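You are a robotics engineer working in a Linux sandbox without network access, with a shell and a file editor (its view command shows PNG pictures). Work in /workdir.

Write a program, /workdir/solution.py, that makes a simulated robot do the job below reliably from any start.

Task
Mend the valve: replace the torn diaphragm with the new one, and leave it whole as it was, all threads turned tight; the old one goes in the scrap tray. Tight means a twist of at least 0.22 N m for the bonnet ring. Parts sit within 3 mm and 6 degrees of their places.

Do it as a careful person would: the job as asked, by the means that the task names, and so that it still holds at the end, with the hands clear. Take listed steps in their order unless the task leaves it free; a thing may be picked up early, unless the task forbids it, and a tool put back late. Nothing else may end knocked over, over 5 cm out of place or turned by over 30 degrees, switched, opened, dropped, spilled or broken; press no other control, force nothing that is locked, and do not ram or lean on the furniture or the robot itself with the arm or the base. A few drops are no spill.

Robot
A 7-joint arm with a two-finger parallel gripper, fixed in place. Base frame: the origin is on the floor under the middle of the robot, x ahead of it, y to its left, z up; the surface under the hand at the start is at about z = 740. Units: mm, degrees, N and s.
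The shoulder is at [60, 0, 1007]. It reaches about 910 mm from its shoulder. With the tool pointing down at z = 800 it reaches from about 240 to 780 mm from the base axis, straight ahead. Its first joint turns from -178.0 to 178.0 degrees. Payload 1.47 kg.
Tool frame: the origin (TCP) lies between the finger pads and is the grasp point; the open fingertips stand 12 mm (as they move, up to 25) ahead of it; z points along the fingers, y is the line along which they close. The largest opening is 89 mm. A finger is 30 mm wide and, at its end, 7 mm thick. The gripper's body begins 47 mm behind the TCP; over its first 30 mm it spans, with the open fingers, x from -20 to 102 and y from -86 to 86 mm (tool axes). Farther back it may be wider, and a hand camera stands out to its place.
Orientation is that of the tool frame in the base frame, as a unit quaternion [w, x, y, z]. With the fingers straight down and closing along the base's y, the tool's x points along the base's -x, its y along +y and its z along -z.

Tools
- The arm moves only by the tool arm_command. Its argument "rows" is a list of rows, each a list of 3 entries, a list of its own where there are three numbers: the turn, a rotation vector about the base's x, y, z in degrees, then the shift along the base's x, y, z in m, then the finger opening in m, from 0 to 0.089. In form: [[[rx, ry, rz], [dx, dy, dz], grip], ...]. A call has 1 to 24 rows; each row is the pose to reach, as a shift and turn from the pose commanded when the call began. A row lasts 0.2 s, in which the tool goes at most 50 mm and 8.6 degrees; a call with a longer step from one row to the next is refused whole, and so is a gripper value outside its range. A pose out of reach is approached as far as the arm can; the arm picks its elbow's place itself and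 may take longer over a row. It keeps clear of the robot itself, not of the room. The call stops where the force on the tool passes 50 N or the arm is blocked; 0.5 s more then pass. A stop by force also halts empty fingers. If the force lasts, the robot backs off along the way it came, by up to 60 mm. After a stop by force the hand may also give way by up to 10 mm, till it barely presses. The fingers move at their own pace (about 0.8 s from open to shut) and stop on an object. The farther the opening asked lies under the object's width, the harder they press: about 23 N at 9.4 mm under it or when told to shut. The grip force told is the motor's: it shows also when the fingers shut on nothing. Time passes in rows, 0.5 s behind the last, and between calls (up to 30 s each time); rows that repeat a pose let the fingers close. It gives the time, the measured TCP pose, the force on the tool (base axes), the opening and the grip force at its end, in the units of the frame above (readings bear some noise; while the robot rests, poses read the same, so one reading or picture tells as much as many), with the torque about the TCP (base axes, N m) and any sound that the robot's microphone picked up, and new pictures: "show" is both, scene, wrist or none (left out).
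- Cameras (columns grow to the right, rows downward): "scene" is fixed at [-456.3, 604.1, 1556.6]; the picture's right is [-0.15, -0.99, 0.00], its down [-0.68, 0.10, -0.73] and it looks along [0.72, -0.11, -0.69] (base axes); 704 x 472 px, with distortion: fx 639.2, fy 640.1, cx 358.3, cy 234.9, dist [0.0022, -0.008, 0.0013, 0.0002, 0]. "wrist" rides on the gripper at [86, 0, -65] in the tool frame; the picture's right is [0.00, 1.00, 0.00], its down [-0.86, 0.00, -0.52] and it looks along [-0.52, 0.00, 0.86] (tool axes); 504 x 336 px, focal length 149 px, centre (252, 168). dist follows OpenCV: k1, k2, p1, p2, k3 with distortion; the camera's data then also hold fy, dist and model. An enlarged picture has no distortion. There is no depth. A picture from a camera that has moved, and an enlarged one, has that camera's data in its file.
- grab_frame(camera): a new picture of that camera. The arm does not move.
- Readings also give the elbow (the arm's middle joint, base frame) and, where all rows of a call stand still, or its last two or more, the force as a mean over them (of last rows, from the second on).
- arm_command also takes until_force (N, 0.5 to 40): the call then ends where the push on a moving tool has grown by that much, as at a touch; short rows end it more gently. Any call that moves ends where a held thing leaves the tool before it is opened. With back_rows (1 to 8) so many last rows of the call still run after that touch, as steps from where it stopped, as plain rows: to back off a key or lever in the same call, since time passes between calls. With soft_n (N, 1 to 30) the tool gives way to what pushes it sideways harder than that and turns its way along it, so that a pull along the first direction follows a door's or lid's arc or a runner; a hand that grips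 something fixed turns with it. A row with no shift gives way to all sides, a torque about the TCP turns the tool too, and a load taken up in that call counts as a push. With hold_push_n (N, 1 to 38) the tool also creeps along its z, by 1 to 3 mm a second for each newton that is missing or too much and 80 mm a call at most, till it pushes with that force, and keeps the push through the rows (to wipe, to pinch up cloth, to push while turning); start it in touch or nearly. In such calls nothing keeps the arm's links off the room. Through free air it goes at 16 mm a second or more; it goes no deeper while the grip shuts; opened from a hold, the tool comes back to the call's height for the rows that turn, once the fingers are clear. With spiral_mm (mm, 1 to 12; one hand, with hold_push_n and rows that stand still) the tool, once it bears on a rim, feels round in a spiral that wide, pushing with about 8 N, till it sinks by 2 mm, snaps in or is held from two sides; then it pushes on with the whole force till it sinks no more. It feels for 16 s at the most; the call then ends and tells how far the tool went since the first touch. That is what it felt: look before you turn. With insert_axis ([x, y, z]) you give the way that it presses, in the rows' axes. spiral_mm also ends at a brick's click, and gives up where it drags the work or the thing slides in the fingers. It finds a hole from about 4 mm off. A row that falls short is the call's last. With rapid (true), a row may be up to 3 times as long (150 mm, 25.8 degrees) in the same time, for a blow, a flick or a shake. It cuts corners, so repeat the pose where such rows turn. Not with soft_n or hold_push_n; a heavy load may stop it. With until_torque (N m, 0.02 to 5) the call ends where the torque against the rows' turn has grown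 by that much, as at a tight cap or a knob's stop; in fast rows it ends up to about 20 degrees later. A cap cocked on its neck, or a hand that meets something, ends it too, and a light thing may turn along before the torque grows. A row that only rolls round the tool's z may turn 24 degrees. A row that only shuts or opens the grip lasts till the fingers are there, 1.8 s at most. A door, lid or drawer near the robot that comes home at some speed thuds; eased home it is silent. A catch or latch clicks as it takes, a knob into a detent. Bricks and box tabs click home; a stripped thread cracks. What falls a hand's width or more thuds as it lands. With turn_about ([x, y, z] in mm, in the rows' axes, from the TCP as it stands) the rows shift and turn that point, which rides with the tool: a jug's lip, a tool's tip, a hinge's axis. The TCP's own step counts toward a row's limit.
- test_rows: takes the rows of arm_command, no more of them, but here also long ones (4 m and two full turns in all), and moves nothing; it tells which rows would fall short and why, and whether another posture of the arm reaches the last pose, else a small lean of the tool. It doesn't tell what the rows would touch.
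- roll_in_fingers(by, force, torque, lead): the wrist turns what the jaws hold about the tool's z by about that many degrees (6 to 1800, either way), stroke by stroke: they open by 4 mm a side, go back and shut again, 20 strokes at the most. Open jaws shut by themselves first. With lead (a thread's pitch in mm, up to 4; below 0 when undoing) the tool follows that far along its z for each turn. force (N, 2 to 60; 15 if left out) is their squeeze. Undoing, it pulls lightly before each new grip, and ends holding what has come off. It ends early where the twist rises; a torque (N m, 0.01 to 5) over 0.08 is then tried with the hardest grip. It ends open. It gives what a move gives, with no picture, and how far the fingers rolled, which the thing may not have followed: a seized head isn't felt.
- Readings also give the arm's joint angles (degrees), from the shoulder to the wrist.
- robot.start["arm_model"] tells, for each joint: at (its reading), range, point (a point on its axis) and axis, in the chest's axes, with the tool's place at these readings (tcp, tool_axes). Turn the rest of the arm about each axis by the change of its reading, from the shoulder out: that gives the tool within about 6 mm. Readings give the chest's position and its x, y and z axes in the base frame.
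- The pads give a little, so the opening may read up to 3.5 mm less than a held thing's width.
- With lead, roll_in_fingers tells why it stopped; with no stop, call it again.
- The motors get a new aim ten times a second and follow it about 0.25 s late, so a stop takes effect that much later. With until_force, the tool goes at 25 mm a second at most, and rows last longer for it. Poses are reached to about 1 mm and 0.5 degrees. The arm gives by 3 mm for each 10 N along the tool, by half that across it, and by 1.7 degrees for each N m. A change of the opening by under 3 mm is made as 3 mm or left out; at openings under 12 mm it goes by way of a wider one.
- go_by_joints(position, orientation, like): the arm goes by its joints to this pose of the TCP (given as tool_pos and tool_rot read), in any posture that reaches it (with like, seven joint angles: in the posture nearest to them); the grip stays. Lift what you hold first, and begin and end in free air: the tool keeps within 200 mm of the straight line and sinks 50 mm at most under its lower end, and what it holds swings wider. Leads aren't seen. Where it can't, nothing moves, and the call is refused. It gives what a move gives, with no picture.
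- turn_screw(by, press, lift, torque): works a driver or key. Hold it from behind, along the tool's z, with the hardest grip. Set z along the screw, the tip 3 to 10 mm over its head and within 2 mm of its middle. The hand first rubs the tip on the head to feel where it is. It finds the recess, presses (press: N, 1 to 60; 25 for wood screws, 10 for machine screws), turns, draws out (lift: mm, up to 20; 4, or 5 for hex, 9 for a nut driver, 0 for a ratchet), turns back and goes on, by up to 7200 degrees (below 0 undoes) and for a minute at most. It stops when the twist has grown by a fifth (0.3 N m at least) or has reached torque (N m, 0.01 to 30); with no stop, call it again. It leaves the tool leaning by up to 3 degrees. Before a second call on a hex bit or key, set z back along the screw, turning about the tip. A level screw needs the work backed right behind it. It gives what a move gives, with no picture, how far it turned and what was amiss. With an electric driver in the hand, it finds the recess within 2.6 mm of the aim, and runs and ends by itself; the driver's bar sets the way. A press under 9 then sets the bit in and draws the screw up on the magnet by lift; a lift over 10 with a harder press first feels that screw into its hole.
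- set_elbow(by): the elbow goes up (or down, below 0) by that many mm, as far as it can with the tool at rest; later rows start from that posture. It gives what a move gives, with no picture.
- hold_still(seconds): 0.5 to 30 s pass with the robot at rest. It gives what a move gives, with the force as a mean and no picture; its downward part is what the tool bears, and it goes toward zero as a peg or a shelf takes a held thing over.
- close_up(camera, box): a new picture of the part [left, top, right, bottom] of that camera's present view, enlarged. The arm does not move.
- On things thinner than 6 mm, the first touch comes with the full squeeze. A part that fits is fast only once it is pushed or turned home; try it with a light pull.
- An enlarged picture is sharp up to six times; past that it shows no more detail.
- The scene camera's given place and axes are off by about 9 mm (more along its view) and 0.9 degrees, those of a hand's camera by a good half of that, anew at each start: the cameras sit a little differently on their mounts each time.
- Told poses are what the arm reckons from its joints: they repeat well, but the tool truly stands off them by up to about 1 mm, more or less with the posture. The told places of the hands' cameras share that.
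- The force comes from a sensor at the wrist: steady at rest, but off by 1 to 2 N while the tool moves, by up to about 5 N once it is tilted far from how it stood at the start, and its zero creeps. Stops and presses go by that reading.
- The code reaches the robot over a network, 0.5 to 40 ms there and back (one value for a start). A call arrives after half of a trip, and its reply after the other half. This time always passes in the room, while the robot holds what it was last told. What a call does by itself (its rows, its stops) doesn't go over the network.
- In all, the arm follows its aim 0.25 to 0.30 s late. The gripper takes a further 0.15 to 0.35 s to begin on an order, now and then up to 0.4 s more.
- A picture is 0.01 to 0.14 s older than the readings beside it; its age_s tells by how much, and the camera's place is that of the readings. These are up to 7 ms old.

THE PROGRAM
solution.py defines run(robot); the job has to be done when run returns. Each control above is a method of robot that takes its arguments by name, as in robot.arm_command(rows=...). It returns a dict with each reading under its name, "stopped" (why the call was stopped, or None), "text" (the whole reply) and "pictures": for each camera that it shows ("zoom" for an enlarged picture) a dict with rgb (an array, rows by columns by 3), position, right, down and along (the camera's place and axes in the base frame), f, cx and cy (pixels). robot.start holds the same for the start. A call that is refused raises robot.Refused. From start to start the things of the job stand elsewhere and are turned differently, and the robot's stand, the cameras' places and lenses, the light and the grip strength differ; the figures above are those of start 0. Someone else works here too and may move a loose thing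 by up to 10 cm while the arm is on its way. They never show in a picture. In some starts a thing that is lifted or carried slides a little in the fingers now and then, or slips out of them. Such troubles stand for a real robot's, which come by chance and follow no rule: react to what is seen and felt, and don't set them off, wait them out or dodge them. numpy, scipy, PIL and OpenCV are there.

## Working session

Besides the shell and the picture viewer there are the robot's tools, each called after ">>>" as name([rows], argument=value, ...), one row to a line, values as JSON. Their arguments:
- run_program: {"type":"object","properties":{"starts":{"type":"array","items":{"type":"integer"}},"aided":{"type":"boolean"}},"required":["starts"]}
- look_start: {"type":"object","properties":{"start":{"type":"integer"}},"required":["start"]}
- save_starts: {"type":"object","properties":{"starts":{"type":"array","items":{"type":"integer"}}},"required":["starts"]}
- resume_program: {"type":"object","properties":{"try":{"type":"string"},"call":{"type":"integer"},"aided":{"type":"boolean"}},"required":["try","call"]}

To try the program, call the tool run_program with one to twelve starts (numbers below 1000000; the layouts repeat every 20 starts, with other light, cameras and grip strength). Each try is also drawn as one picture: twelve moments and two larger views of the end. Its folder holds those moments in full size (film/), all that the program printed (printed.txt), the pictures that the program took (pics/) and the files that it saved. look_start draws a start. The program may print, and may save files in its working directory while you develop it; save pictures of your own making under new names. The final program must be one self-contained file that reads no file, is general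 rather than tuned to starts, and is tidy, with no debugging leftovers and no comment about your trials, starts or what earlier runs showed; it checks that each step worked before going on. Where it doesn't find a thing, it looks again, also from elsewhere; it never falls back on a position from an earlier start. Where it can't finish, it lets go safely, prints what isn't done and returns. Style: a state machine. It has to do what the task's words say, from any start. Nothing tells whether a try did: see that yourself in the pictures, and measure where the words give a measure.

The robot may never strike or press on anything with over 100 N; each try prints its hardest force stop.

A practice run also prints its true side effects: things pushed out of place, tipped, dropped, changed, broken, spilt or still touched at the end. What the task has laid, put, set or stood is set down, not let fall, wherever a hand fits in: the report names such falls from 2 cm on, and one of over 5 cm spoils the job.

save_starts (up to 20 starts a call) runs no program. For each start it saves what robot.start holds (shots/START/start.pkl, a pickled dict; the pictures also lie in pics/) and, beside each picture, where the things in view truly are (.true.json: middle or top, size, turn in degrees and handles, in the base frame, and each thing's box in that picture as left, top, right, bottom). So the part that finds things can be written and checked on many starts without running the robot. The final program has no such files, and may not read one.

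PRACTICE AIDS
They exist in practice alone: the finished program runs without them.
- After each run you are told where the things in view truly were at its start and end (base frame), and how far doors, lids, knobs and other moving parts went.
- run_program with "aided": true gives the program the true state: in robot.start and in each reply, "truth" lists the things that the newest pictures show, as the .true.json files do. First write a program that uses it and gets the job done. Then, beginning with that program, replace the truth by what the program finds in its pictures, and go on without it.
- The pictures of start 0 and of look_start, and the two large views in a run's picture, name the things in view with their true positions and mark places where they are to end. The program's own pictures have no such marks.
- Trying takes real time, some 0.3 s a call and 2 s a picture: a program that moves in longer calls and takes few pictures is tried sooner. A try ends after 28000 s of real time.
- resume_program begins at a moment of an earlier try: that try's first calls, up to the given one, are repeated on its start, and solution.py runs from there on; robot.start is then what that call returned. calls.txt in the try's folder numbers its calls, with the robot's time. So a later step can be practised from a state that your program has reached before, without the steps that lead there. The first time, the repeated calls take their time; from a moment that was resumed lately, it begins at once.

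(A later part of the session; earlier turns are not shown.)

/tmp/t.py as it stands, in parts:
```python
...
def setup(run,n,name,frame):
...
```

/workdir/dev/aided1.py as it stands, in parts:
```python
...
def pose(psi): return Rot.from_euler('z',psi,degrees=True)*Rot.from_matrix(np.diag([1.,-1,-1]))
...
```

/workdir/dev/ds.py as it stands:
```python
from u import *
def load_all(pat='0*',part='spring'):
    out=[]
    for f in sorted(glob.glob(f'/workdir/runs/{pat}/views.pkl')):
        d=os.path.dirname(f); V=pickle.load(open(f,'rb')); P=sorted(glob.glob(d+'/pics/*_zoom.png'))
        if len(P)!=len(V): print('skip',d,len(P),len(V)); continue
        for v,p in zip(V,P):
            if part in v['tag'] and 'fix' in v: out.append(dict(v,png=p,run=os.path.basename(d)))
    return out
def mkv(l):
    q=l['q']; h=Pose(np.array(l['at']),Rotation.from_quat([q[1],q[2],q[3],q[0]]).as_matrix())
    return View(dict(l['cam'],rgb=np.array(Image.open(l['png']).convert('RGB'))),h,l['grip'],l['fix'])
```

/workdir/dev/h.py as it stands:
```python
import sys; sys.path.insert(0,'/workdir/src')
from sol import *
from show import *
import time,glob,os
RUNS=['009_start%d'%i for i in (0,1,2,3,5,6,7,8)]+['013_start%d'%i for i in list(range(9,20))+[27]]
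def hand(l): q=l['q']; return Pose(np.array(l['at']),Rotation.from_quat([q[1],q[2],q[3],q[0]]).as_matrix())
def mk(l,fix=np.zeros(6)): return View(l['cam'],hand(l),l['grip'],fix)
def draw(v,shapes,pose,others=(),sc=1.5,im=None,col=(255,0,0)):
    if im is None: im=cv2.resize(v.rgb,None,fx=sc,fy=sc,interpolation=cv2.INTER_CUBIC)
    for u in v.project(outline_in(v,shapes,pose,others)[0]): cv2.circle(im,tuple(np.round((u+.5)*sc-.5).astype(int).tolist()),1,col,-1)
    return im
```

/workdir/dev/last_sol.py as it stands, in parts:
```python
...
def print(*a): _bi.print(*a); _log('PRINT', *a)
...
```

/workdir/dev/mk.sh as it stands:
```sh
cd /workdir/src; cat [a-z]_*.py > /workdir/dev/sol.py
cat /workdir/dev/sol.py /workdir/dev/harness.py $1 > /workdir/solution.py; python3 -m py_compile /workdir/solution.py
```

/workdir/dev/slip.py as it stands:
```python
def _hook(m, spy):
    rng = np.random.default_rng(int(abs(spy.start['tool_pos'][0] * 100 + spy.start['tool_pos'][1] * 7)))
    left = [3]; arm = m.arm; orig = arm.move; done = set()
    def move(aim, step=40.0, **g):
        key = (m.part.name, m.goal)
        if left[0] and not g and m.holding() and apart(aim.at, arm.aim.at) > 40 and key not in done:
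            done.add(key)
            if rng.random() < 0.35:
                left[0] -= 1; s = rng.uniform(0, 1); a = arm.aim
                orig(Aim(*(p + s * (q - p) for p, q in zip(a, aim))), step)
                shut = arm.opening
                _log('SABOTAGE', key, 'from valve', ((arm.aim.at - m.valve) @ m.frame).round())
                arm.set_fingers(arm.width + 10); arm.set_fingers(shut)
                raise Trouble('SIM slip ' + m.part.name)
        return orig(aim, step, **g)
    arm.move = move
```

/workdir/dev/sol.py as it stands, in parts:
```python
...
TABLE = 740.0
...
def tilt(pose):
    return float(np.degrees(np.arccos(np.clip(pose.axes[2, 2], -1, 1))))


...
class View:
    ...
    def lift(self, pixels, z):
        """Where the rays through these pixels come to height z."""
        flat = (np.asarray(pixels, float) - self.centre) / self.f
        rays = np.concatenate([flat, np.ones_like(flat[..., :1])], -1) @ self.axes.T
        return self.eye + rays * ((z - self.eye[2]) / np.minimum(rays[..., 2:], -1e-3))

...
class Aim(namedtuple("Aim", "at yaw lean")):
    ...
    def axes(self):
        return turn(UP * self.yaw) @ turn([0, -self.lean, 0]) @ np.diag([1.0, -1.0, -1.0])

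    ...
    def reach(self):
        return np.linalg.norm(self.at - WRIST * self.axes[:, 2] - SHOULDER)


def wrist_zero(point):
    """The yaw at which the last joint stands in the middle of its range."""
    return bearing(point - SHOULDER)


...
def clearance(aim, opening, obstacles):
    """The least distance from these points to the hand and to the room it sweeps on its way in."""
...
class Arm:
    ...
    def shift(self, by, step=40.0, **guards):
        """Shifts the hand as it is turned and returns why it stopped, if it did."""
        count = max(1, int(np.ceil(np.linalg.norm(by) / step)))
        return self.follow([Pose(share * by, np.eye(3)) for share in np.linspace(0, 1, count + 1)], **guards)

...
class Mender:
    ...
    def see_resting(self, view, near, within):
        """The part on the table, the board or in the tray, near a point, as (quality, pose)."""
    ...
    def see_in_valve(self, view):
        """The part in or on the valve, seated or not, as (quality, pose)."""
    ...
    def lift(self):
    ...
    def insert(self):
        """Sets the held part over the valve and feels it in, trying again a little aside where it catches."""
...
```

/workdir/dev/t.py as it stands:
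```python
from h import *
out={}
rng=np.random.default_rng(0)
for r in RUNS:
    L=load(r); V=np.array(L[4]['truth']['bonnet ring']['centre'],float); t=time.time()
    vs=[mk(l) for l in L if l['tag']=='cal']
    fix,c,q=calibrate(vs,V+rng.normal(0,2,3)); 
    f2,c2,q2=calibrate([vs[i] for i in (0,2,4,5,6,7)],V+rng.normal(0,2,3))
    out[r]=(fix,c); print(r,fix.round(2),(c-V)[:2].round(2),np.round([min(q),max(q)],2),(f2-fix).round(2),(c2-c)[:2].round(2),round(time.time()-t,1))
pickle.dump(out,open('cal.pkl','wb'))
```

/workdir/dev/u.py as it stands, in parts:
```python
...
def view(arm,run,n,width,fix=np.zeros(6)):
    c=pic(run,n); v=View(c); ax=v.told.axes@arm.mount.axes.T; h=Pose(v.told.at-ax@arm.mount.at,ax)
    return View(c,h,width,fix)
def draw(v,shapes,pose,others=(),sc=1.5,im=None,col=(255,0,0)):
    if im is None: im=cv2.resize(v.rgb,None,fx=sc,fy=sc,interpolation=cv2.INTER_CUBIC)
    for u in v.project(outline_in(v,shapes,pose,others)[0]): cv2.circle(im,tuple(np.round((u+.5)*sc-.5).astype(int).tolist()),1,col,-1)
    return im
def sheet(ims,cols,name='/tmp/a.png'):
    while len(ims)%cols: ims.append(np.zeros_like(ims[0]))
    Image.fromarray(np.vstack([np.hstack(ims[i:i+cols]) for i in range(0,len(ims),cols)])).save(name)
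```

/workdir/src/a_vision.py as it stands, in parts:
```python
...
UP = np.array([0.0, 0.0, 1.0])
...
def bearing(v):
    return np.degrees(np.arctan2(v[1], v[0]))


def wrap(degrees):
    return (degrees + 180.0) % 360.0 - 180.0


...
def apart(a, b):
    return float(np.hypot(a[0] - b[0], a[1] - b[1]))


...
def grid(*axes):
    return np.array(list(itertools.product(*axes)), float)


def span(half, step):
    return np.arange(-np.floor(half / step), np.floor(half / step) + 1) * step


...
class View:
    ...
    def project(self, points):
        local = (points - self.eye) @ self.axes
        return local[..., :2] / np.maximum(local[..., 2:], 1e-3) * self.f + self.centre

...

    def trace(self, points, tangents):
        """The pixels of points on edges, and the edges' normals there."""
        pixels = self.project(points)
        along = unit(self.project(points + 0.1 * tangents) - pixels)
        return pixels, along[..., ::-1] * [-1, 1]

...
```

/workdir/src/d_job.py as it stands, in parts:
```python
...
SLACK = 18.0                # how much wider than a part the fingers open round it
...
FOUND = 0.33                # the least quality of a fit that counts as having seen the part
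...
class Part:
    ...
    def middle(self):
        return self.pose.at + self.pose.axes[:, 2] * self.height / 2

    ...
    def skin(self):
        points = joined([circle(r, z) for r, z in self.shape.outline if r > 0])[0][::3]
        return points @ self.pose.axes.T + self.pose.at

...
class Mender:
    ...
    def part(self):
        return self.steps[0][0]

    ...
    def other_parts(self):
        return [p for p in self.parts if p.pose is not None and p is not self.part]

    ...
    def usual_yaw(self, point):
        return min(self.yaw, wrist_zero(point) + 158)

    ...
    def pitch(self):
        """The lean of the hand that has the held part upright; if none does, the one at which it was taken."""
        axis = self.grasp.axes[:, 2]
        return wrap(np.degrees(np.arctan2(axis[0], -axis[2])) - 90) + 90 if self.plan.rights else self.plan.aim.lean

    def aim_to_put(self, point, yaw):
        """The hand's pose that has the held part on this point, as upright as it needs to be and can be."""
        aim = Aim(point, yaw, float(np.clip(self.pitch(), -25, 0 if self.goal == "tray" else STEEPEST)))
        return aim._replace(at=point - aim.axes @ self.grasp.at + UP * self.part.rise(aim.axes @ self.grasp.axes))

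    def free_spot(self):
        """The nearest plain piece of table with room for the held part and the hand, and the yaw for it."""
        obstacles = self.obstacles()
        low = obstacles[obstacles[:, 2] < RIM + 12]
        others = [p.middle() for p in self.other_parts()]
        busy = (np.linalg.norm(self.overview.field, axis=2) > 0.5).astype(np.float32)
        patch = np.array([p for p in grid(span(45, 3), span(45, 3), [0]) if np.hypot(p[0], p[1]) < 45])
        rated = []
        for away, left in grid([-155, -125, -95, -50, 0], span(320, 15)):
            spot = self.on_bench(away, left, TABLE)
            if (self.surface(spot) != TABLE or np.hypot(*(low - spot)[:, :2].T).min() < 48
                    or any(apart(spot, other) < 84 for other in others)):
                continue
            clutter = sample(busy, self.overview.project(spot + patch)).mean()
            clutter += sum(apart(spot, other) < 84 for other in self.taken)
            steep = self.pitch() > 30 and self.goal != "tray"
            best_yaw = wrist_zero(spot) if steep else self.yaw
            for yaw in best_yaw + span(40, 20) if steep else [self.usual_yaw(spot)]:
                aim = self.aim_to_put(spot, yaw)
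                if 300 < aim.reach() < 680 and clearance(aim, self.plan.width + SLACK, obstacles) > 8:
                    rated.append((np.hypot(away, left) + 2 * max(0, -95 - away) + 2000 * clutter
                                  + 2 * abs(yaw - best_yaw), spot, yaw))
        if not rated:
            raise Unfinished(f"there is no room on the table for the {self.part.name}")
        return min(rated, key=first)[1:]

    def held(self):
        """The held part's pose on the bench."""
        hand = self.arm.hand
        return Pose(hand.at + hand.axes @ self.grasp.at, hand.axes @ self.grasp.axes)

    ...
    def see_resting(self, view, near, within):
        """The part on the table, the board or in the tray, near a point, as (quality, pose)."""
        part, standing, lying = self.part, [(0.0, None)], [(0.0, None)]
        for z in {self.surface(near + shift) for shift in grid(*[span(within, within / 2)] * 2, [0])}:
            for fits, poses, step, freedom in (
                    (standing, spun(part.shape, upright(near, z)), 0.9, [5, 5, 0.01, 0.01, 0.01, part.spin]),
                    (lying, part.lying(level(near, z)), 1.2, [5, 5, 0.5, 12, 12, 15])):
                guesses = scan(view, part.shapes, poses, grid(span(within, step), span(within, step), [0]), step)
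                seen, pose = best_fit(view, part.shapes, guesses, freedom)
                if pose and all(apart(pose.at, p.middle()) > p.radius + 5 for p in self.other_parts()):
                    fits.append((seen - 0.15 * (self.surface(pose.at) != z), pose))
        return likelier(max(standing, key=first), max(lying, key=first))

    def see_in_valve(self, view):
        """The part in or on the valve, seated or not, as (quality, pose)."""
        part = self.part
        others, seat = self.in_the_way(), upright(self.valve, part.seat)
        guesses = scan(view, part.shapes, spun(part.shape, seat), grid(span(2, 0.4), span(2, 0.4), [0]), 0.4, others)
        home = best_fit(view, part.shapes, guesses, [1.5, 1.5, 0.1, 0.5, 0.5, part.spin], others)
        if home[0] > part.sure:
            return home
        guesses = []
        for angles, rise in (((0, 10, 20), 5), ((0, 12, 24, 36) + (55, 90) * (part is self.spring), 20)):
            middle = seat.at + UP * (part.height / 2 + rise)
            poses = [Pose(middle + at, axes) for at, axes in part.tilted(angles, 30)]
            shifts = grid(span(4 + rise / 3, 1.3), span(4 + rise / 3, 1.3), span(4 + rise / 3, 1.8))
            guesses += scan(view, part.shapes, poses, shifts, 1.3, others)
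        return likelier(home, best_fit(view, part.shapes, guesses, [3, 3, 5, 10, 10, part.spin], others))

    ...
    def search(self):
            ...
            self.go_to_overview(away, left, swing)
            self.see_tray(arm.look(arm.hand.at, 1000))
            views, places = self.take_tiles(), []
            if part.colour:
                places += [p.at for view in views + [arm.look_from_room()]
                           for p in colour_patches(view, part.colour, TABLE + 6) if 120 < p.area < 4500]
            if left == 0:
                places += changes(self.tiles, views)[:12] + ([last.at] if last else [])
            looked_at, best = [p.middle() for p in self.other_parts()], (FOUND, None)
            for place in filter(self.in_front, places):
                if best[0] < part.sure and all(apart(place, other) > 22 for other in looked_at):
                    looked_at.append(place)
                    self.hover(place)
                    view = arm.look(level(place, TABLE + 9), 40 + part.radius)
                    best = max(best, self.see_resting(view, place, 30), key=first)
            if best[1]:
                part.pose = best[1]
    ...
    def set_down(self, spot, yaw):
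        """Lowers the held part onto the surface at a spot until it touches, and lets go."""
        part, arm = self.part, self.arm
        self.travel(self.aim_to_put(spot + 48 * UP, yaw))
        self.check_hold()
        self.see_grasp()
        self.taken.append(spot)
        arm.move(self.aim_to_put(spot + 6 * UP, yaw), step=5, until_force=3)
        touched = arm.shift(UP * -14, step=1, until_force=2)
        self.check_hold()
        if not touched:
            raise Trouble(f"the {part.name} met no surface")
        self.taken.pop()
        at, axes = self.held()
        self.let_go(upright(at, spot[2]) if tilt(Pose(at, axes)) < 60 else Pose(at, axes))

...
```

```bash
cd /workdir; cp -r src dev/src_032; python3 - <<'E'
import re
p='src/d_job.py'; s=open(p).read()
def rep(a,b):
    global s
    assert s.count(a)==1,(s.count(a),a); s=s.replace(a,b)
rep('''            steep = self.pitch() > 30 and self.goal != "tray"
            best_yaw = wrist_zero(spot) if steep else self.yaw
            for yaw in best_yaw + span(40, 20) if steep else [self.usual_yaw(spot)]:
                aim = self.aim_to_put(spot, yaw)
                if 300 < aim.reach() < 680 and clearance(aim, self.plan.width + SLACK, obstacles) > 8:
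                    rated.append((np.hypot(away, left) + 2 * max(0, -95 - away) + 2000 * clutter
                                  + 2 * abs(yaw - best_yaw), spot, yaw))
''','''            cost = np.hypot(away, left) + 2 * max(0, -95 - away) + 2000 * clutter
            for unusual, yaw in self.yaws_to_put(spot):
                aim = self.aim_to_put(spot, yaw)
                if 300 < aim.reach() < 680 and clearance(aim, self.plan.width + SLACK, obstacles) > 8:
                    rated.append((cost + 2 * unusual, spot, yaw))
''')
rep('''    def free_spot(self):
''','''    def yaws_to_put(self, spot):
        """The hand's yaws for setting the held part on a spot, as (how unusual, yaw).
        One that was taken lying is swung up, or else laid so that the next grip can swing it up."""
        zero, usual = wrist_zero(spot), self.usual_yaw(spot)
        if self.goal == "tray" or (self.plan.rights and self.pitch() < 30):
            return [(abs(usual - self.yaw), usual)]
        best = zero if self.plan.rights else usual + self.arm.aim.yaw - bearing(self.held().axes[:, 2])
        return [(abs(aside), zero + np.clip(wrap(best + aside - zero), -170, 170)) for aside in span(40, 20)]

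    def free_spot(self):
''')
rep('''        part, standing, lying = self.part, [(0.0, None)], [(0.0, None)]
        for z in''','''        part, standing, lying = self.part, [(0.0, None)], [(0.0, None)]
        for other in self.other_parts():
            view.blank(other.skin())
        for z in''')
rep('''                if pose and all(apart(pose.at, p.middle()) > p.radius + 5 for p in self.other_parts()):
''','''                if pose:
''')
rep('''            shifts = grid(span(4 + rise / 3, 1.3), span(4 + rise / 3, 1.3), span(4 + rise / 3, 1.8))
''','''            shifts = grid(span(15, 1.3), span(15, 1.3), span(4 + rise / 3, 1.8))
''')
rep('''[p.middle() for p in self.other_parts()], (FOUND, None)''','''[p.middle() for p in self.other_parts()], (min(part.sure - 0.08, 0.4), None)''')
rep("touched = arm.shift(UP * -14, step=1, until_force=2)","touched = arm.shift(UP * -24, step=1, until_force=2)")
open(p,'w').write(s)
p='src/a_vision.py'; s=open(p).read()
rep('''    def trace(self, points, tangents):
''','''    def blank(self, points):
        """Forgets the edges of a known thing, given by points on its skin, so that it isn't taken for another."""
        if ((points - self.eye) @ self.axes[:, 2]).min() > 20:
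            hull = cv2.convexHull(self.project(points).astype(np.int32))
            mask = cv2.dilate(cv2.fillConvexPoly(np.zeros(self.size[::-1], np.uint8), hull, 1), np.ones((9, 9))) > 0
            self.field[mask] = self.strength[mask] = 0

    def trace(self, points, tangents):
''')
open(p,'w').write(s)
E
sh dev/mk.sh; grep -n "see_resting" runs/032_start125/trace.txt | sed -n 1,40p | cut -c1-150 | grep -B1 -A1 "tilt 1[78]" | head -12; grep -nE "SABOT|STATE search" -A12 runs/032_start126/trace.txt | grep -E "SABOT|see_in|look" | head -12 | cut -c1-160;  grep -nE "SABOT|STATE search" -A12 runs/032_start130/trace.txt | grep -E "SABOT|see_in|look" | head -22 | cut -c1-160; tail -n1 runs/032_start1{25,26,27,30}/trace.txt; cat dev/u.py
```

```text
108:   see_resting q 0.52 at [278.4 541.4 752. ] tilt 0.0 TRUE [220.0, 475.0, 760.0] tilt 123 yaw 77.0 cpu 8.2
111:   see_resting q 0.58 at [153.8 475.5 780.1] tilt 178.4 TRUE [220.0, 475.0, 760.0] tilt 123 yaw 77.0 cpu 4.4
116:   see_resting q 0.61 at [144.7 479.2 779.8] tilt 179.8 TRUE [220.0, 475.0, 760.0] tilt 123 yaw 77.0 cpu 5.0
120:   see_resting q 0.39 at [135.8 471.2 770.9] tilt 127.1 TRUE [220.0, 475.0, 760.0] tilt 123 yaw 77.0 cpu 2.0
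125:   see_resting q 0.51 at [143.2 466.9 770.7] tilt 118.3 TRUE [220.0, 475.0, 760.0] tilt 123 yaw 77.0 cpu 1.7
130:   see_resting q 0.64 at [148.7 469.6 779.6] tilt 179.7 TRUE [220.0, 475.0, 760.0] tilt 123 yaw 77.0 cpu 1.9
135:   see_resting q 0.38 at [135.4 471.7 770.8] tilt 124.3 TRUE [220.0, 475.0, 760.0] tilt 123 yaw 77.0 cpu 2.1
140:   see_resting q 0.68 at [148.3 478.4 779.9] tilt 179.5 TRUE [220.0, 475.0, 760.0] tilt 123 yaw 77.0 cpu 2.1
145:   see_resting q 0.40 at [137.  477.5 764.6] tilt 97.2 TRUE [220.0, 475.0, 760.0] tilt 123 yaw 77.0 cpu 2.0
150:   see_resting q 0.66 at [148.7 476.8 780. ] tilt 179.7 TRUE [220.0, 475.0, 760.0] tilt 123 yaw 77.0 cpu 1.6
159:   see_resting q 0.60 at [145.2 475.8 779.8] tilt 178.0 TRUE [220.0, 475.0, 760.0] tilt 123 yaw 77.0 cpu 4.6
163:   see_resting q 0.40 at [136.3 470.5 770.9] tilt 125.7 TRUE [220.0, 475.0, 760.0] tilt 123 yaw 77.0 cpu 2.0
60:SABOTAGE ('bonnet ring', 'table') from valve [-31.   0.  79.]
71-  55 look
72-   see_in_valve q 0.28 at [469.4 303.1 805.1] tilt 23.8 TRUE [306.0, 217.0, 751.0] tilt 0 yaw -75.0 cpu 3.7
76-  59 look
77-   see_in_valve q 0.22 at [460.8 298.2 800. ] tilt 0.0 TRUE [306.0, 217.0, 751.0] tilt 0 yaw -75.0 cpu 3.7
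137:SABOTAGE ('bonnet', 'table') from valve [-10.  -9.  65.]
147-  109 look
148-   see_in_valve q 0.24 at [452.2 295.4 823.7] tilt 11.9 TRUE [450.0, 290.0, 836.0] tilt 22 yaw -82.0 cpu 3.9
152-  113 look
153-   see_in_valve q 0.26 at [455.5 297.3 820.3] tilt 9.4 TRUE [450.0, 290.0, 836.0] tilt 22 yaw -82.0 cpu 4.3
157-  117 look
88:SABOTAGE ('bonnet', 'table') from valve [-9. -9. 64.]
98-  72 look
99-   see_in_valve q 0.26 at [453.1 296.5 824. ] tilt 13.6 TRUE [450.0, 290.0, 836.0] tilt 22 yaw -83.0 cpu 3.9
103-  76 look
104-   see_in_valve q 0.20 at [459.9 299.1 812. ] tilt 0.2 TRUE [449.0, 289.0, 836.0] tilt 24 yaw -82.0 cpu 4.1
108-  80 look
==> runs/032_start125/trace.txt <==
END 447 calls 777.5 s; frame 45.0902983101678

==> runs/032_start126/trace.txt <==
END 144 calls 307.4 s; frame -0.07260100729751429

==> runs/032_start127/trace.txt <==
END 679 calls 1375.6 s; frame 47.024579358746664

==> runs/032_start130/trace.txt <==
END 106 calls 247.3 s; frame -0.10405360499185434
import sys,json,pickle,glob,os,time
sys.path.insert(0,'/workdir/dev')
from sol import *
from PIL import Image
np.set_printoptions(suppress=True,precision=2)
class R:
    Refused=RuntimeError
    def __init__(s,start): s.start=pickle.load(open(f'/workdir/shots/{start}/start.pkl','rb'))
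def pic(run,n):
    c=json.load(open(f'/workdir/runs/{run}/pics/{n:03d}_zoom.json')); c['rgb']=np.array(Image.open(f'/workdir/runs/{run}/pics/{n:03d}_zoom.png').convert('RGB')); return c
def view(arm,run,n,width,fix=np.zeros(6)):
    c=pic(run,n); v=View(c); ax=v.told.axes@arm.mount.axes.T; h=Pose(v.told.at-ax@arm.mount.at,ax)
    return View(c,h,width,fix)
def draw(v,shapes,pose,others=(),sc=1.5,im=None,col=(255,0,0)):
    if im is None: im=cv2.resize(v.rgb,None,fx=sc,fy=sc,interpolation=cv2.INTER_CUBIC)
    for u in v.project(outline_in(v,shapes,pose,others)[0]): cv2.circle(im,tuple(np.round((u+.5)*sc-.5).astype(int).tolist()),1,col,-1)
    return im
def sheet(ims,cols,name='/tmp/a.png'):
    while len(ims)%cols: ims.append(np.zeros_like(ims[0]))
    Image.fromarray(np.vstack([np.hstack(ims[i:i+cols]) for i in range(0,len(ims),cols)])).save(name)
```

```bash
cd /workdir; head -9 /tmp/t.py > dev/rp.py; cat > /tmp/t2.py <<'E'
import sys; sys.path.insert(0,'/workdir/dev')
from rp import *
ims=[]
def go(run,n,name,frame,valve):
    m,part,v,c=setup(run,n,name,frame); t=time.time()
    if valve: q,p=m.see_in_valve(v)
    else:
        near=v.lift(v.size/2,TABLE+9); q,p=m.see_resting(v,near,30)
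    part.pose=p
    print(run,n,'q %.2f'%q,part.middle(),c,'tilt %.0f'%tilt(p),'%.1fs'%(time.time()-t))
    ims.append(cv2.resize(draw(v,part.shapes,p,sc=1),(378,252)))
go('032_start126',109,'bonnet',0,1); go('032_start126',113,'bonnet',0,1); go('032_start130',72,'bonnet',0,1); go('032_start130',76,'bonnet',0,1)
L=[l for l in load_all('032_start125','search bonnet')]
print([l['n'] for l in L][:20])
T=open('/workdir/runs/032_start125/trace.txt').read().splitlines()
ns=[int(T[i-1].split()[0]) for i in range(100,135) if 'see_resting' in T[i]]
for n in ns[:4]: go('032_start125',n,'bonnet',45,0)
sheet(ims,4)
E
python3 /tmp/t2.py
```

```text
Traceback (most recent call last):
  File "/tmp/t2.py", line 12, in <module>
    go('032_start126',109,'bonnet',0,1); go('032_start126',113,'bonnet',0,1); go('032_start130',72,'bonnet',0,1); go('032_start130',76,'bonnet',0,1)
    ~~^^^^^^^^^^^^^^^^^^^^^^^^^^^^^^^^^
  File "/tmp/t2.py", line 5, in go
    m,part,v,c=setup(run,n,name,frame); t=time.time()
    ^^^^^^^^^^
TypeError: cannot unpack non-iterable NoneType object
```

View /tmp/a.png

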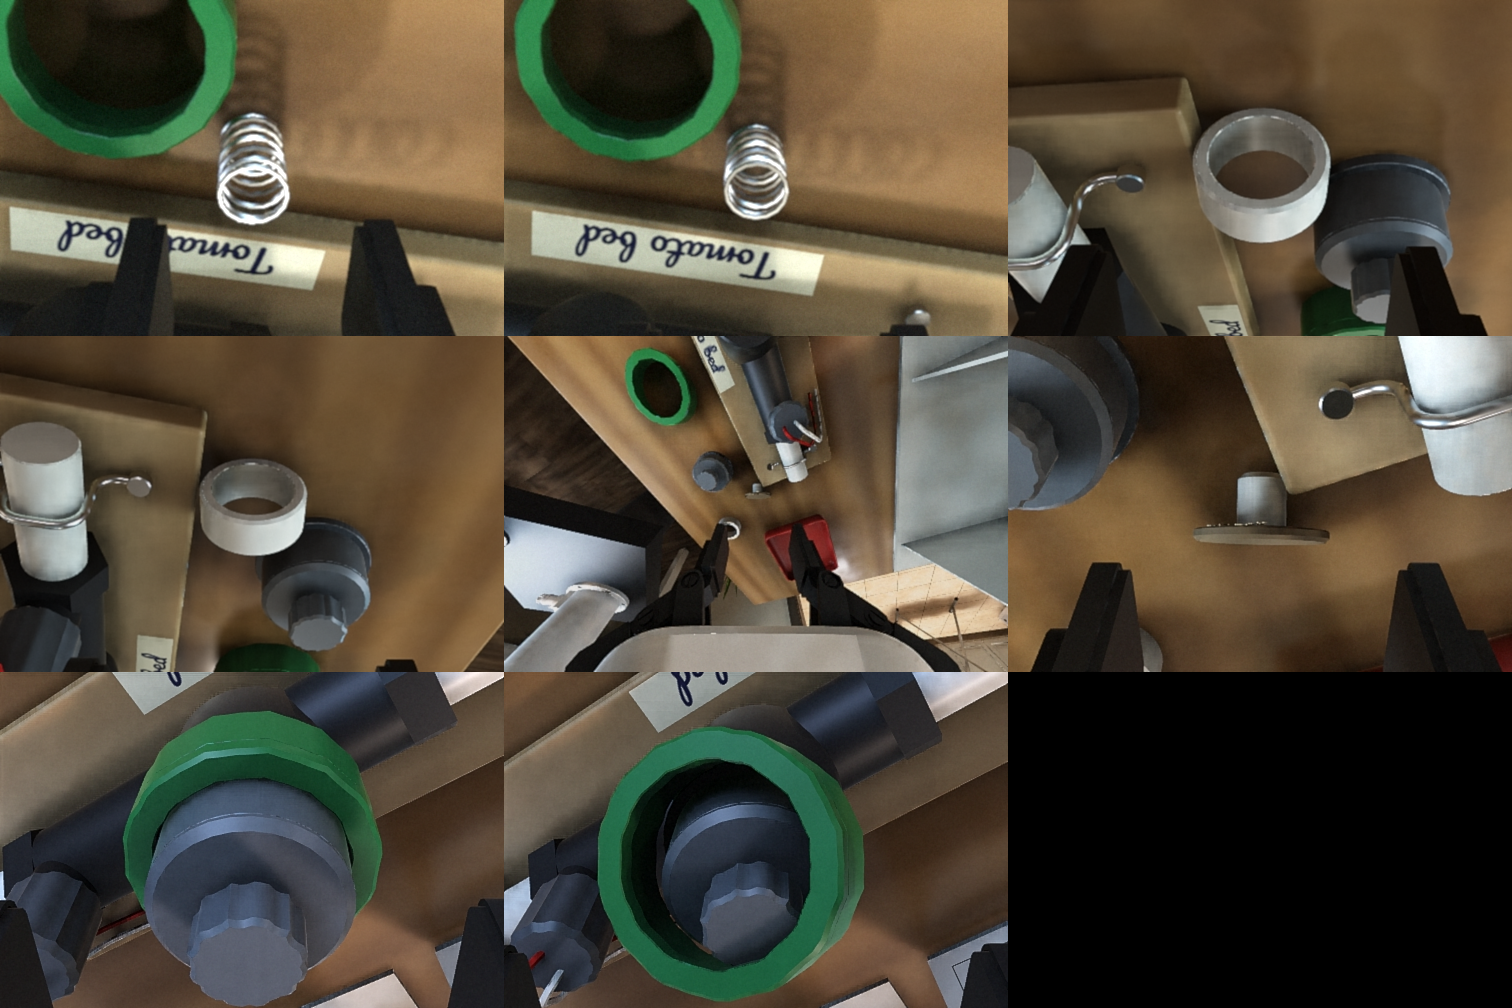

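```bash
cd /workdir; sed -n '1,/return m,part/p' /tmp/t.py > dev/rp.py; python3 /tmp/t2.py
```

```text
032_start126 109 q 0.55 [449.12 289.39 835.76] [450. 290. 836.] tilt 21 6.3s
032_start126 113 q 0.38 [448.73 288.7  835.46] [450. 290. 836.] tilt 21 5.7s
032_start130 72 q 0.62 [450.72 289.68 835.67] [450. 290. 836.] tilt 22 6.3s
032_start130 76 q 0.41 [448.74 288.95 834.94] [449. 289. 836.] tilt 22 6.4s
[76, 77, 78, 79, 81, 83, 174, 175, 176, 177, 179, 181, 207, 208, 209, 210, 212, 214, 249, 250]
032_start125 81 q 0.11 [258.08 536.13 772.  ] [220. 475. 760.] tilt 0 7.2s
032_start125 83 q 0.36 [186.21 506.69 758.59] [220. 475. 760.] tilt 128 3.4s
032_start125 86 q 0.21 [185.9  487.74 759.53] [220. 475. 760.] tilt 124 3.4s
032_start125 89 q 0.19 [153.15 479.26 759.89] [220. 475. 760.] tilt 123 3.2s
```

View /tmp/a.png

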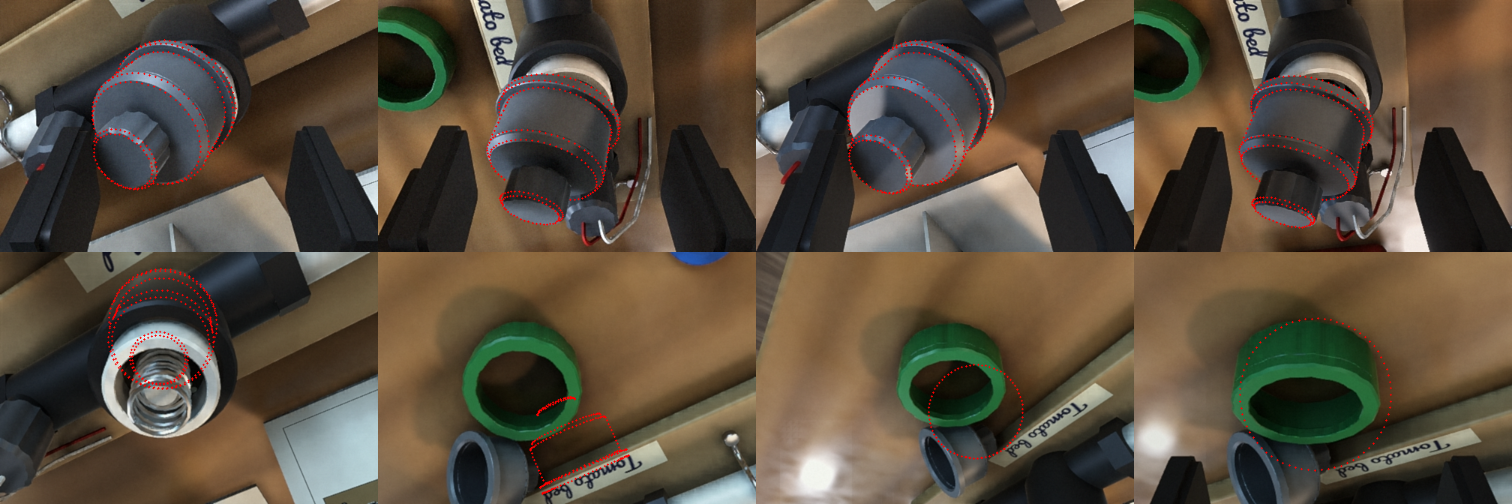

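```bash
cd /workdir; timeout 560 python3 dev/ev.py '' 2 2>&1 | tail -22 | cut -c1-200; sh dev/mk.sh /workdir/dev/slip.py
```

```text
('bonnet', 'insert') 11 qmin 0.41 mean [ 0.48 -0.39  0.12  0.28  0.07 -0.    0.71] sd [0.36 0.38 0.47] wide max 0.00
('bonnet', 'park') 6 qmin 0.52 mean [ 0.56  0.07 -0.13  0.05  0.09 -0.    0.7 ] sd [0.51 0.39 0.22] wide max 0.00
('bonnet', 'table') 24 qmin 0.59 mean [ 0.67 -0.18 -0.02  0.    0.   -0.3   1.76] sd [0.36 0.55 0.  ] wide max -0.24
('bonnet', 'valve') 15 qmin 0.57 mean [ 0.61  0.01  0.07 -0.    0.13  0.    0.34] sd [0.31 0.36 0.01] wide max 0.00
('bonnet ring', 'insert') 9 qmin 0.59 mean [ 0.66 -0.34  0.11 -0.1   0.04 -0.    0.64] sd [0.54 0.37 0.36] wide max -0.00
('bonnet ring', 'park') 9 qmin 0.64 mean [ 0.7  -0.16  0.16  0.21  0.   -0.    0.62] sd [0.22 0.41 0.24] wide max 0.00
('bonnet ring', 'table') 21 qmin 0.72 mean [ 0.82  0.15  0.36  0.4   0.   -0.16  1.16] sd [0.3  0.51 0.  ] wide max -0.14
('bonnet ring', 'valve') 22 qmin 0.65 mean [ 0.71 -0.08 -0.01 -0.34  0.19  0.    0.32] sd [0.37 0.31 0.45] wide max 0.00
('new diaphragm', 'insert') 8 qmin 0.59 mean [ 0.65 -0.25  0.02  0.06  0.19 -0.    0.39] sd [0.26 0.37 0.32] wide max 0.00
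('new diaphragm', 'table') 16 qmin 0.81 mean [ 0.86 -0.17  0.04  0.    0.   -0.16  1.12] sd [0.38 0.38 0.01] wide max -0.03
('new diaphragm', 'valve') 7 qmin 0.73 mean [ 0.76 -0.03  0.24 -0.01  0.05  0.    0.18] sd [0.46 0.5  0.01] wide max 0.00
('spring', 'insert') 15 qmin 0.42 mean [ 0.5   0.39 -0.11 -0.37  0.05 -0.01  2.47] sd [0.54 0.35 0.57] wide max 0.02
('spring', 'park') 9 qmin 0.45 mean [ 0.53  0.18  0.16 -0.19  0.06 -0.    2.49] sd [0.71 0.38 0.42] wide max 0.01
('spring', 'table') 21 qmin 0.36 mean [ 0.44 -0.09  0.11 -0.    0.   -0.13  2.62] sd [0.52 0.53 0.01] wide max -0.07
('spring', 'valve') 12 qmin 0.46 mean [ 0.49 -0.08  0.18 -0.01  0.2   0.    0.34] sd [0.44 0.37 0.  ] wide max 0.00
('support ring', 'insert') 10 qmin 0.66 mean [ 0.74  0.3   0.02 -0.14  0.04  0.    0.48] sd [0.39 0.24 0.34] wide max 0.00
('support ring', 'park') 6 qmin 0.71 mean [0.76 0.03 0.17 0.02 0.   0.   0.46] sd [0.2  0.43 0.33] wide max 0.01
('support ring', 'table') 24 qmin 0.83 mean [ 0.89  0.04  0.15 -0.65  0.   -0.29  1.2 ] sd [0.44 0.37 0.  ] wide max -0.11
('support ring', 'valve') 16 qmin 0.77 mean [ 0.8   0.13  0.21 -0.66  0.13  0.    0.21] sd [0.41 0.39 0.01] wide max 0.00
('torn diaphragm', 'table') 30 qmin 0.61 mean [ 0.7  -0.05  0.07 -0.    0.   -0.11  1.1 ] sd [0.4  0.37 0.  ] wide max 0.08
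('torn diaphragm', 'valve') 6 qmin 0.69 mean [ 0.71 -0.21 -0.01  0.    0.06  0.    0.18] sd [0.27 0.34 0.01] wide max 0.00
```

>>> run_program(starts=[125,126,127,128,130,114,131,132,133,134], aided=true)

```text
start 125: the program ran to its end; ended at 385 s after 156 calls; force stops 0; side effects: none; picture: runs/033_start125/film.png
truly, at the start (base frame, mm): new diaphragm middle [73.0, 535.0, 749.0], turned 8.0 degrees; valve bonnet middle [255.0, 537.0, 832.0], turned -45.0 degrees; bonnet ring middle [255.0, 537.0, 811.0], turned -45.0 degrees; scrap tray top [431.0, 318.0, 744.0], turned -45.0 degrees; scrap tray middle [431.0, 318.0, 750.0], turned -45.0 degrees; pickling jar leaflet middle [567.0, 538.0, 873.0], turned 135.0 degrees
truly, at the end (base frame, mm): new diaphragm middle [73.0, 535.0, 749.0], turned 8.0 degrees; support ring middle [255.0, 537.0, 814.0], turned -45.0 degrees; valve spring middle [244.0, 541.0, 835.0], turned -50.0 degrees; valve bonnet middle [254.0, 407.0, 760.0], turned -46.0 degrees; bonnet ring middle [189.0, 469.0, 751.0], turned -149.0 degrees; torn diaphragm middle [255.0, 537.0, 813.0], turned -45.0 degrees; scrap tray top [431.0, 318.0, 744.0], turned -45.0 degrees; scrap tray middle [431.0, 318.0, 750.0], turned -45.0 degrees; pickling jar leaflet middle [567.0, 538.0, 873.0], turned 135.0 degrees
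park: SIM slip bonnet
park: SIM slip spring
Stopped: the spring isn't to be found. Not done: spring to the table, support ring to the table, torn diaphragm to the tray, new diaphragm to the valve, support ring to the valve, spring to the valve, bonnet to the valve, bonnet ring to the valve.

start 126: the program ran to its end; ended at 966 s after 515 calls; force stops 0; side effects: none; picture: runs/033_start126/film.png
truly, at the start (base frame, mm): new diaphragm middle [398.0, 498.0, 749.0], turned 156.0 degrees; valve bonnet middle [460.0, 300.0, 832.0], turned -90.0 degrees; bonnet ring middle [460.0, 300.0, 811.0], turned -90.0 degrees; scrap tray top [430.0, 20.0, 744.0], turned -90.0 degrees; scrap tray middle [430.0, 20.0, 750.0], turned -90.0 degrees; pickling jar leaflet middle [681.0, 80.0, 873.0], turned 90.0 degrees
truly, at the end (base frame, mm): valve bonnet middle [460.0, 300.0, 832.0], turned -84.0 degrees; bonnet ring middle [460.0, 300.0, 810.0], turned 148.0 degrees; torn diaphragm middle [430.0, 20.0, 753.0], turned -87.0 degrees; scrap tray top [430.0, 20.0, 744.0], turned -90.0 degrees; pickling jar leaflet middle [681.0, 80.0, 873.0], turned 90.0 degrees; valve leaflet middle [712.0, 523.0, 873.0], turned -90.0 degrees; scrap tray middle [430.0, 20.0, 750.0], turned -90.0 degrees
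park: SIM slip bonnet ring
park: SIM slip bonnet
grip: the fingers missed the bonnet
park: SIM slip spring
insert: stopped in row 4: the held thing left the tool; the commanded pose is now the measured one
The bonnet ring bears a twist of 0.36 N m.
The valve is mended.

start 127: the program ran to its end; ended at 354 s after 156 calls; force stops 0; side effects: sv spring on the floor; picture: runs/033_start127/film.png
truly, at the start (base frame, mm): new diaphragm middle [101.0, 509.0, 749.0], turned -73.0 degrees; valve bonnet middle [113.0, 608.0, 832.0], turned -45.0 degrees; bonnet ring middle [113.0, 608.0, 811.0], turned -45.0 degrees; scrap tray top [290.0, 389.0, 744.0], turned -45.0 degrees; scrap tray middle [290.0, 389.0, 750.0], turned -45.0 degrees; pickling jar leaflet middle [425.0, 609.0, 873.0], turned 135.0 degrees
truly, at the end (base frame, mm): new diaphragm middle [101.0, 509.0, 749.0], turned -73.0 degrees; support ring middle [113.0, 608.0, 814.0], turned -45.0 degrees; valve bonnet middle [-73.0, 669.0, 760.0], turned -96.0 degrees; bonnet ring middle [20.0, 537.0, 751.0], turned -169.0 degrees; torn diaphragm middle [113.0, 608.0, 813.0], turned -45.0 degrees; scrap tray top [290.0, 389.0, 744.0], turned -45.0 degrees; scrap tray middle [290.0, 389.0, 750.0], turned -45.0 degrees; pickling jar leaflet middle [425.0, 609.0, 873.0], turned 135.0 degrees
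park: SIM slip bonnet
park: SIM slip spring
Stopped: the spring isn't to be found. Not done: spring to the table, support ring to the table, torn diaphragm to the tray, new diaphragm to the valve, support ring to the valve, spring to the valve, bonnet to the valve, bonnet ring to the valve.

start 128: the program ran to its end; ended at 309 s after 166 calls; force stops 0; side effects: sv worn was dropped, not set down; picture: runs/033_start128/film.png
truly, at the start (base frame, mm): new diaphragm middle [372.0, 434.0, 749.0], turned 76.0 degrees; valve bonnet middle [510.0, 200.0, 832.0], turned -90.0 degrees; bonnet ring middle [510.0, 200.0, 811.0], turned -90.0 degrees; scrap tray top [480.0, -80.0, 744.0], turned -90.0 degrees; scrap tray middle [480.0, -80.0, 750.0], turned -90.0 degrees; pickling jar leaflet middle [731.0, -20.0, 873.0], turned 90.0 degrees
truly, at the end (base frame, mm): new diaphragm middle [372.0, 434.0, 749.0], turned 76.0 degrees; support ring middle [461.0, 395.0, 747.0], turned -90.0 degrees; valve spring middle [416.0, 291.0, 753.0], turned -91.0 degrees; valve bonnet middle [416.0, 110.0, 760.0], turned -90.0 degrees; bonnet ring middle [416.0, 200.0, 751.0], turned 134.0 degrees; torn diaphragm middle [437.0, 9.0, 749.0], turned -110.0 degrees; scrap tray top [480.0, -80.0, 744.0], turned -90.0 degrees; scrap tray middle [480.0, -80.0, 750.0], turned -90.0 degrees; pickling jar leaflet middle [731.0, -20.0, 873.0], turned 90.0 degrees
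discard: SIM slip torn diaphragm
Stopped: the torn diaphragm isn't to be found. Not done: torn diaphragm to the tray, new diaphragm to the valve, support ring to the valve, spring to the valve, bonnet to the valve, bonnet ring to the valve.

start 130: the program ran to its end; ended at 1192 s after 560 calls; force stops 0; side effects: none; picture: runs/033_start130/film.png
truly, at the start (base frame, mm): new diaphragm middle [536.0, 510.0, 749.0], turned -169.0 degrees; valve bonnet middle [460.0, 300.0, 832.0], turned -90.0 degrees; bonnet ring middle [460.0, 300.0, 811.0], turned -90.0 degrees; scrap tray top [430.0, 20.0, 744.0], turned -90.0 degrees; pickling jar leaflet middle [681.0, 80.0, 873.0], turned 90.0 degrees; scrap tray middle [430.0, 20.0, 750.0], turned -90.0 degrees
truly, at the end (base frame, mm): valve bonnet middle [460.0, 299.0, 832.0], turned -133.0 degrees; bonnet ring middle [460.0, 300.0, 810.0], turned -67.0 degrees; torn diaphragm middle [431.0, 20.0, 753.0], turned -90.0 degrees; scrap tray top [430.0, 20.0, 744.0], turned -90.0 degrees; valve leaflet middle [679.0, 520.0, 873.0], turned -90.0 degrees; pickling jar leaflet middle [681.0, 80.0, 873.0], turned 90.0 degrees; scrap tray middle [430.0, 20.0, 750.0], turned -90.0 degrees
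park: SIM slip bonnet
grip: the fingers missed the bonnet
grip: the fingers missed the bonnet
grip: the fingers missed the bonnet
grip: the fingers missed the bonnet
grip: the fingers missed the bonnet
grip: the fingers missed the bonnet
grip: the fingers missed the bonnet
grip: the fingers missed the bonnet
grip: the fingers missed the bonnet
park: SIM slip spring
The bonnet ring bears a twist of 0.38 N m.
The valve is mended.

start 114: the program ran to its end; ended at 281 s after 125 calls; force stops 0; side effects: none; picture: runs/033_start114/film.png
truly, at the start (base frame, mm): new diaphragm middle [473.0, 503.0, 749.0], turned -53.0 degrees; valve bonnet middle [560.0, 350.0, 832.0], turned -90.0 degrees; bonnet ring middle [560.0, 350.0, 811.0], turned -90.0 degrees; scrap tray top [530.0, 70.0, 744.0], turned -90.0 degrees; scrap tray middle [530.0, 70.0, 750.0], turned -90.0 degrees
truly, at the end (base frame, mm): new diaphragm middle [473.0, 503.0, 749.0], turned -53.0 degrees; support ring middle [560.0, 349.0, 814.0], turned -91.0 degrees; valve spring middle [560.0, 350.0, 820.0], turned -90.0 degrees; bonnet ring middle [465.0, 352.0, 751.0], turned 43.0 degrees; torn diaphragm middle [560.0, 350.0, 813.0], turned -90.0 degrees; scrap tray top [530.0, 70.0, 744.0], turned -90.0 degrees; scrap tray middle [530.0, 70.0, 750.0], turned -90.0 degrees; pickling jar leaflet middle [781.0, 130.0, 873.0], turned 90.0 degrees
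park: SIM slip bonnet ring
park: SIM slip bonnet
Stopped: the bonnet isn't to be found. Not done: bonnet to the table, spring to the table, support ring to the table, torn diaphragm to the tray, new diaphragm to the valve, support ring to the valve, spring to the valve, bonnet to the valve, bonnet ring to the valve.

start 131: the program ran to its end; ended at 793 s after 387 calls; force stops 0; side effects: none; picture: runs/033_start131/film.png
truly, at the start (base frame, mm): new diaphragm middle [137.0, 374.0, 749.0], turned 57.0 degrees; valve bonnet middle [255.0, 467.0, 832.0], turned -45.0 degrees; bonnet ring middle [255.0, 467.0, 811.0], turned -45.0 degrees; scrap tray top [431.0, 247.0, 744.0], turned -45.0 degrees; valve leaflet middle [266.0, 792.0, 873.0], turned -45.0 degrees
truly, at the end (base frame, mm): new diaphragm middle [255.0, 466.0, 813.0], turned 56.0 degrees; support ring middle [255.0, 466.0, 814.0], turned -45.0 degrees; valve spring middle [367.0, 193.0, 749.0], turned 54.0 degrees; valve bonnet middle [124.0, 462.0, 760.0], turned -45.0 degrees; bonnet ring middle [220.0, 367.0, 751.0], turned -177.0 degrees; torn diaphragm middle [429.0, 247.0, 753.0], turned -49.0 degrees; scrap tray top [431.0, 247.0, 744.0], turned -45.0 degrees; scrap tray middle [431.0, 247.0, 750.0], turned -45.0 degrees; pickling jar leaflet middle [567.0, 467.0, 873.0], turned 135.0 degrees
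insert: SIM slip new diaphragm
insert: SIM slip spring
Stopped: the spring isn't to be found. Not done: spring to the valve, bonnet to the valve, bonnet ring to the valve.

start 132: the program ran to its end; ended at 856 s after 481 calls; force stops 0; side effects: none; picture: runs/033_start132/film.png
truly, at the start (base frame, mm): new diaphragm middle [9.0, 556.0, 749.0], turned 116.0 degrees; valve bonnet middle [184.0, 537.0, 832.0], turned -45.0 degrees; bonnet ring middle [184.0, 537.0, 811.0], turned -45.0 degrees; scrap tray top [361.0, 318.0, 744.0], turned -45.0 degrees; pickling jar leaflet middle [496.0, 538.0, 873.0], turned 135.0 degrees; scrap tray middle [361.0, 318.0, 750.0], turned -45.0 degrees
truly, at the end (base frame, mm): valve bonnet middle [184.0, 538.0, 832.0], turned -44.0 degrees; torn diaphragm middle [361.0, 319.0, 753.0], turned -45.0 degrees; scrap tray top [361.0, 318.0, 744.0], turned -45.0 degrees; scrap tray middle [361.0, 318.0, 750.0], turned -45.0 degrees; pickling jar leaflet middle [496.0, 538.0, 873.0], turned 135.0 degrees
insert: SIM slip bonnet ring
Stopped: the bonnet ring isn't to be found. Not done: bonnet ring to the valve.

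start 133: the program ran to its end; ended at 940 s after 483 calls; force stops 0; side effects: none; picture: runs/033_start133/film.png
truly, at the start (base frame, mm): new diaphragm middle [327.0, 209.0, 749.0], turned -58.0 degrees; valve bonnet middle [460.0, 200.0, 832.0], turned -90.0 degrees; bonnet ring middle [460.0, 200.0, 811.0], turned -90.0 degrees; scrap tray top [430.0, -80.0, 744.0], turned -90.0 degrees
truly, at the end (base frame, mm): valve bonnet middle [459.0, 200.0, 832.0], turned -90.0 degrees; bonnet ring middle [460.0, 200.0, 810.0], turned 144.0 degrees; torn diaphragm middle [431.0, -79.0, 753.0], turned 117.0 degrees; scrap tray top [430.0, -80.0, 744.0], turned -90.0 degrees; valve leaflet middle [657.0, 417.0, 873.0], turned -90.0 degrees; pickling jar leaflet middle [681.0, -20.0, 873.0], turned 90.0 degrees; scrap tray middle [430.0, -80.0, 750.0], turned -90.0 degrees
park: SIM slip bonnet ring
discard: SIM slip torn diaphragm
insert: SIM slip spring
The bonnet ring bears a twist of 0.38 N m.
The valve is mended.

start 134: the program ran to its end; ended at 209 s after 88 calls; force stops 0; side effects: sv ring on the floor; picture: runs/033_start134/film.png
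truly, at the start (base frame, mm): new diaphragm middle [473.0, 503.0, 749.0], turned -53.0 degrees; valve bonnet middle [560.0, 350.0, 832.0], turned -90.0 degrees; bonnet ring middle [560.0, 350.0, 811.0], turned -90.0 degrees; scrap tray top [530.0, 70.0, 744.0], turned -90.0 degrees; scrap tray middle [530.0, 70.0, 750.0], turned -90.0 degrees
truly, at the end (base frame, mm): new diaphragm middle [473.0, 503.0, 749.0], turned -53.0 degrees; valve bonnet middle [560.0, 350.0, 832.0], turned -90.0 degrees; bonnet ring middle [477.0, -254.0, 10.0], turned -136.0 degrees; scrap tray top [530.0, 70.0, 744.0], turned -90.0 degrees; scrap tray middle [530.0, 70.0, 750.0], turned -90.0 degrees
park: SIM slip bonnet ring
Stopped: the bonnet ring isn't to be found. Not done: bonnet ring to the table, bonnet to the table, spring to the table, support ring to the table, torn diaphragm to the tray, new diaphragm to the valve, support ring to the valve, spring to the valve, bonnet to the valve, bonnet ring to the valve.
```

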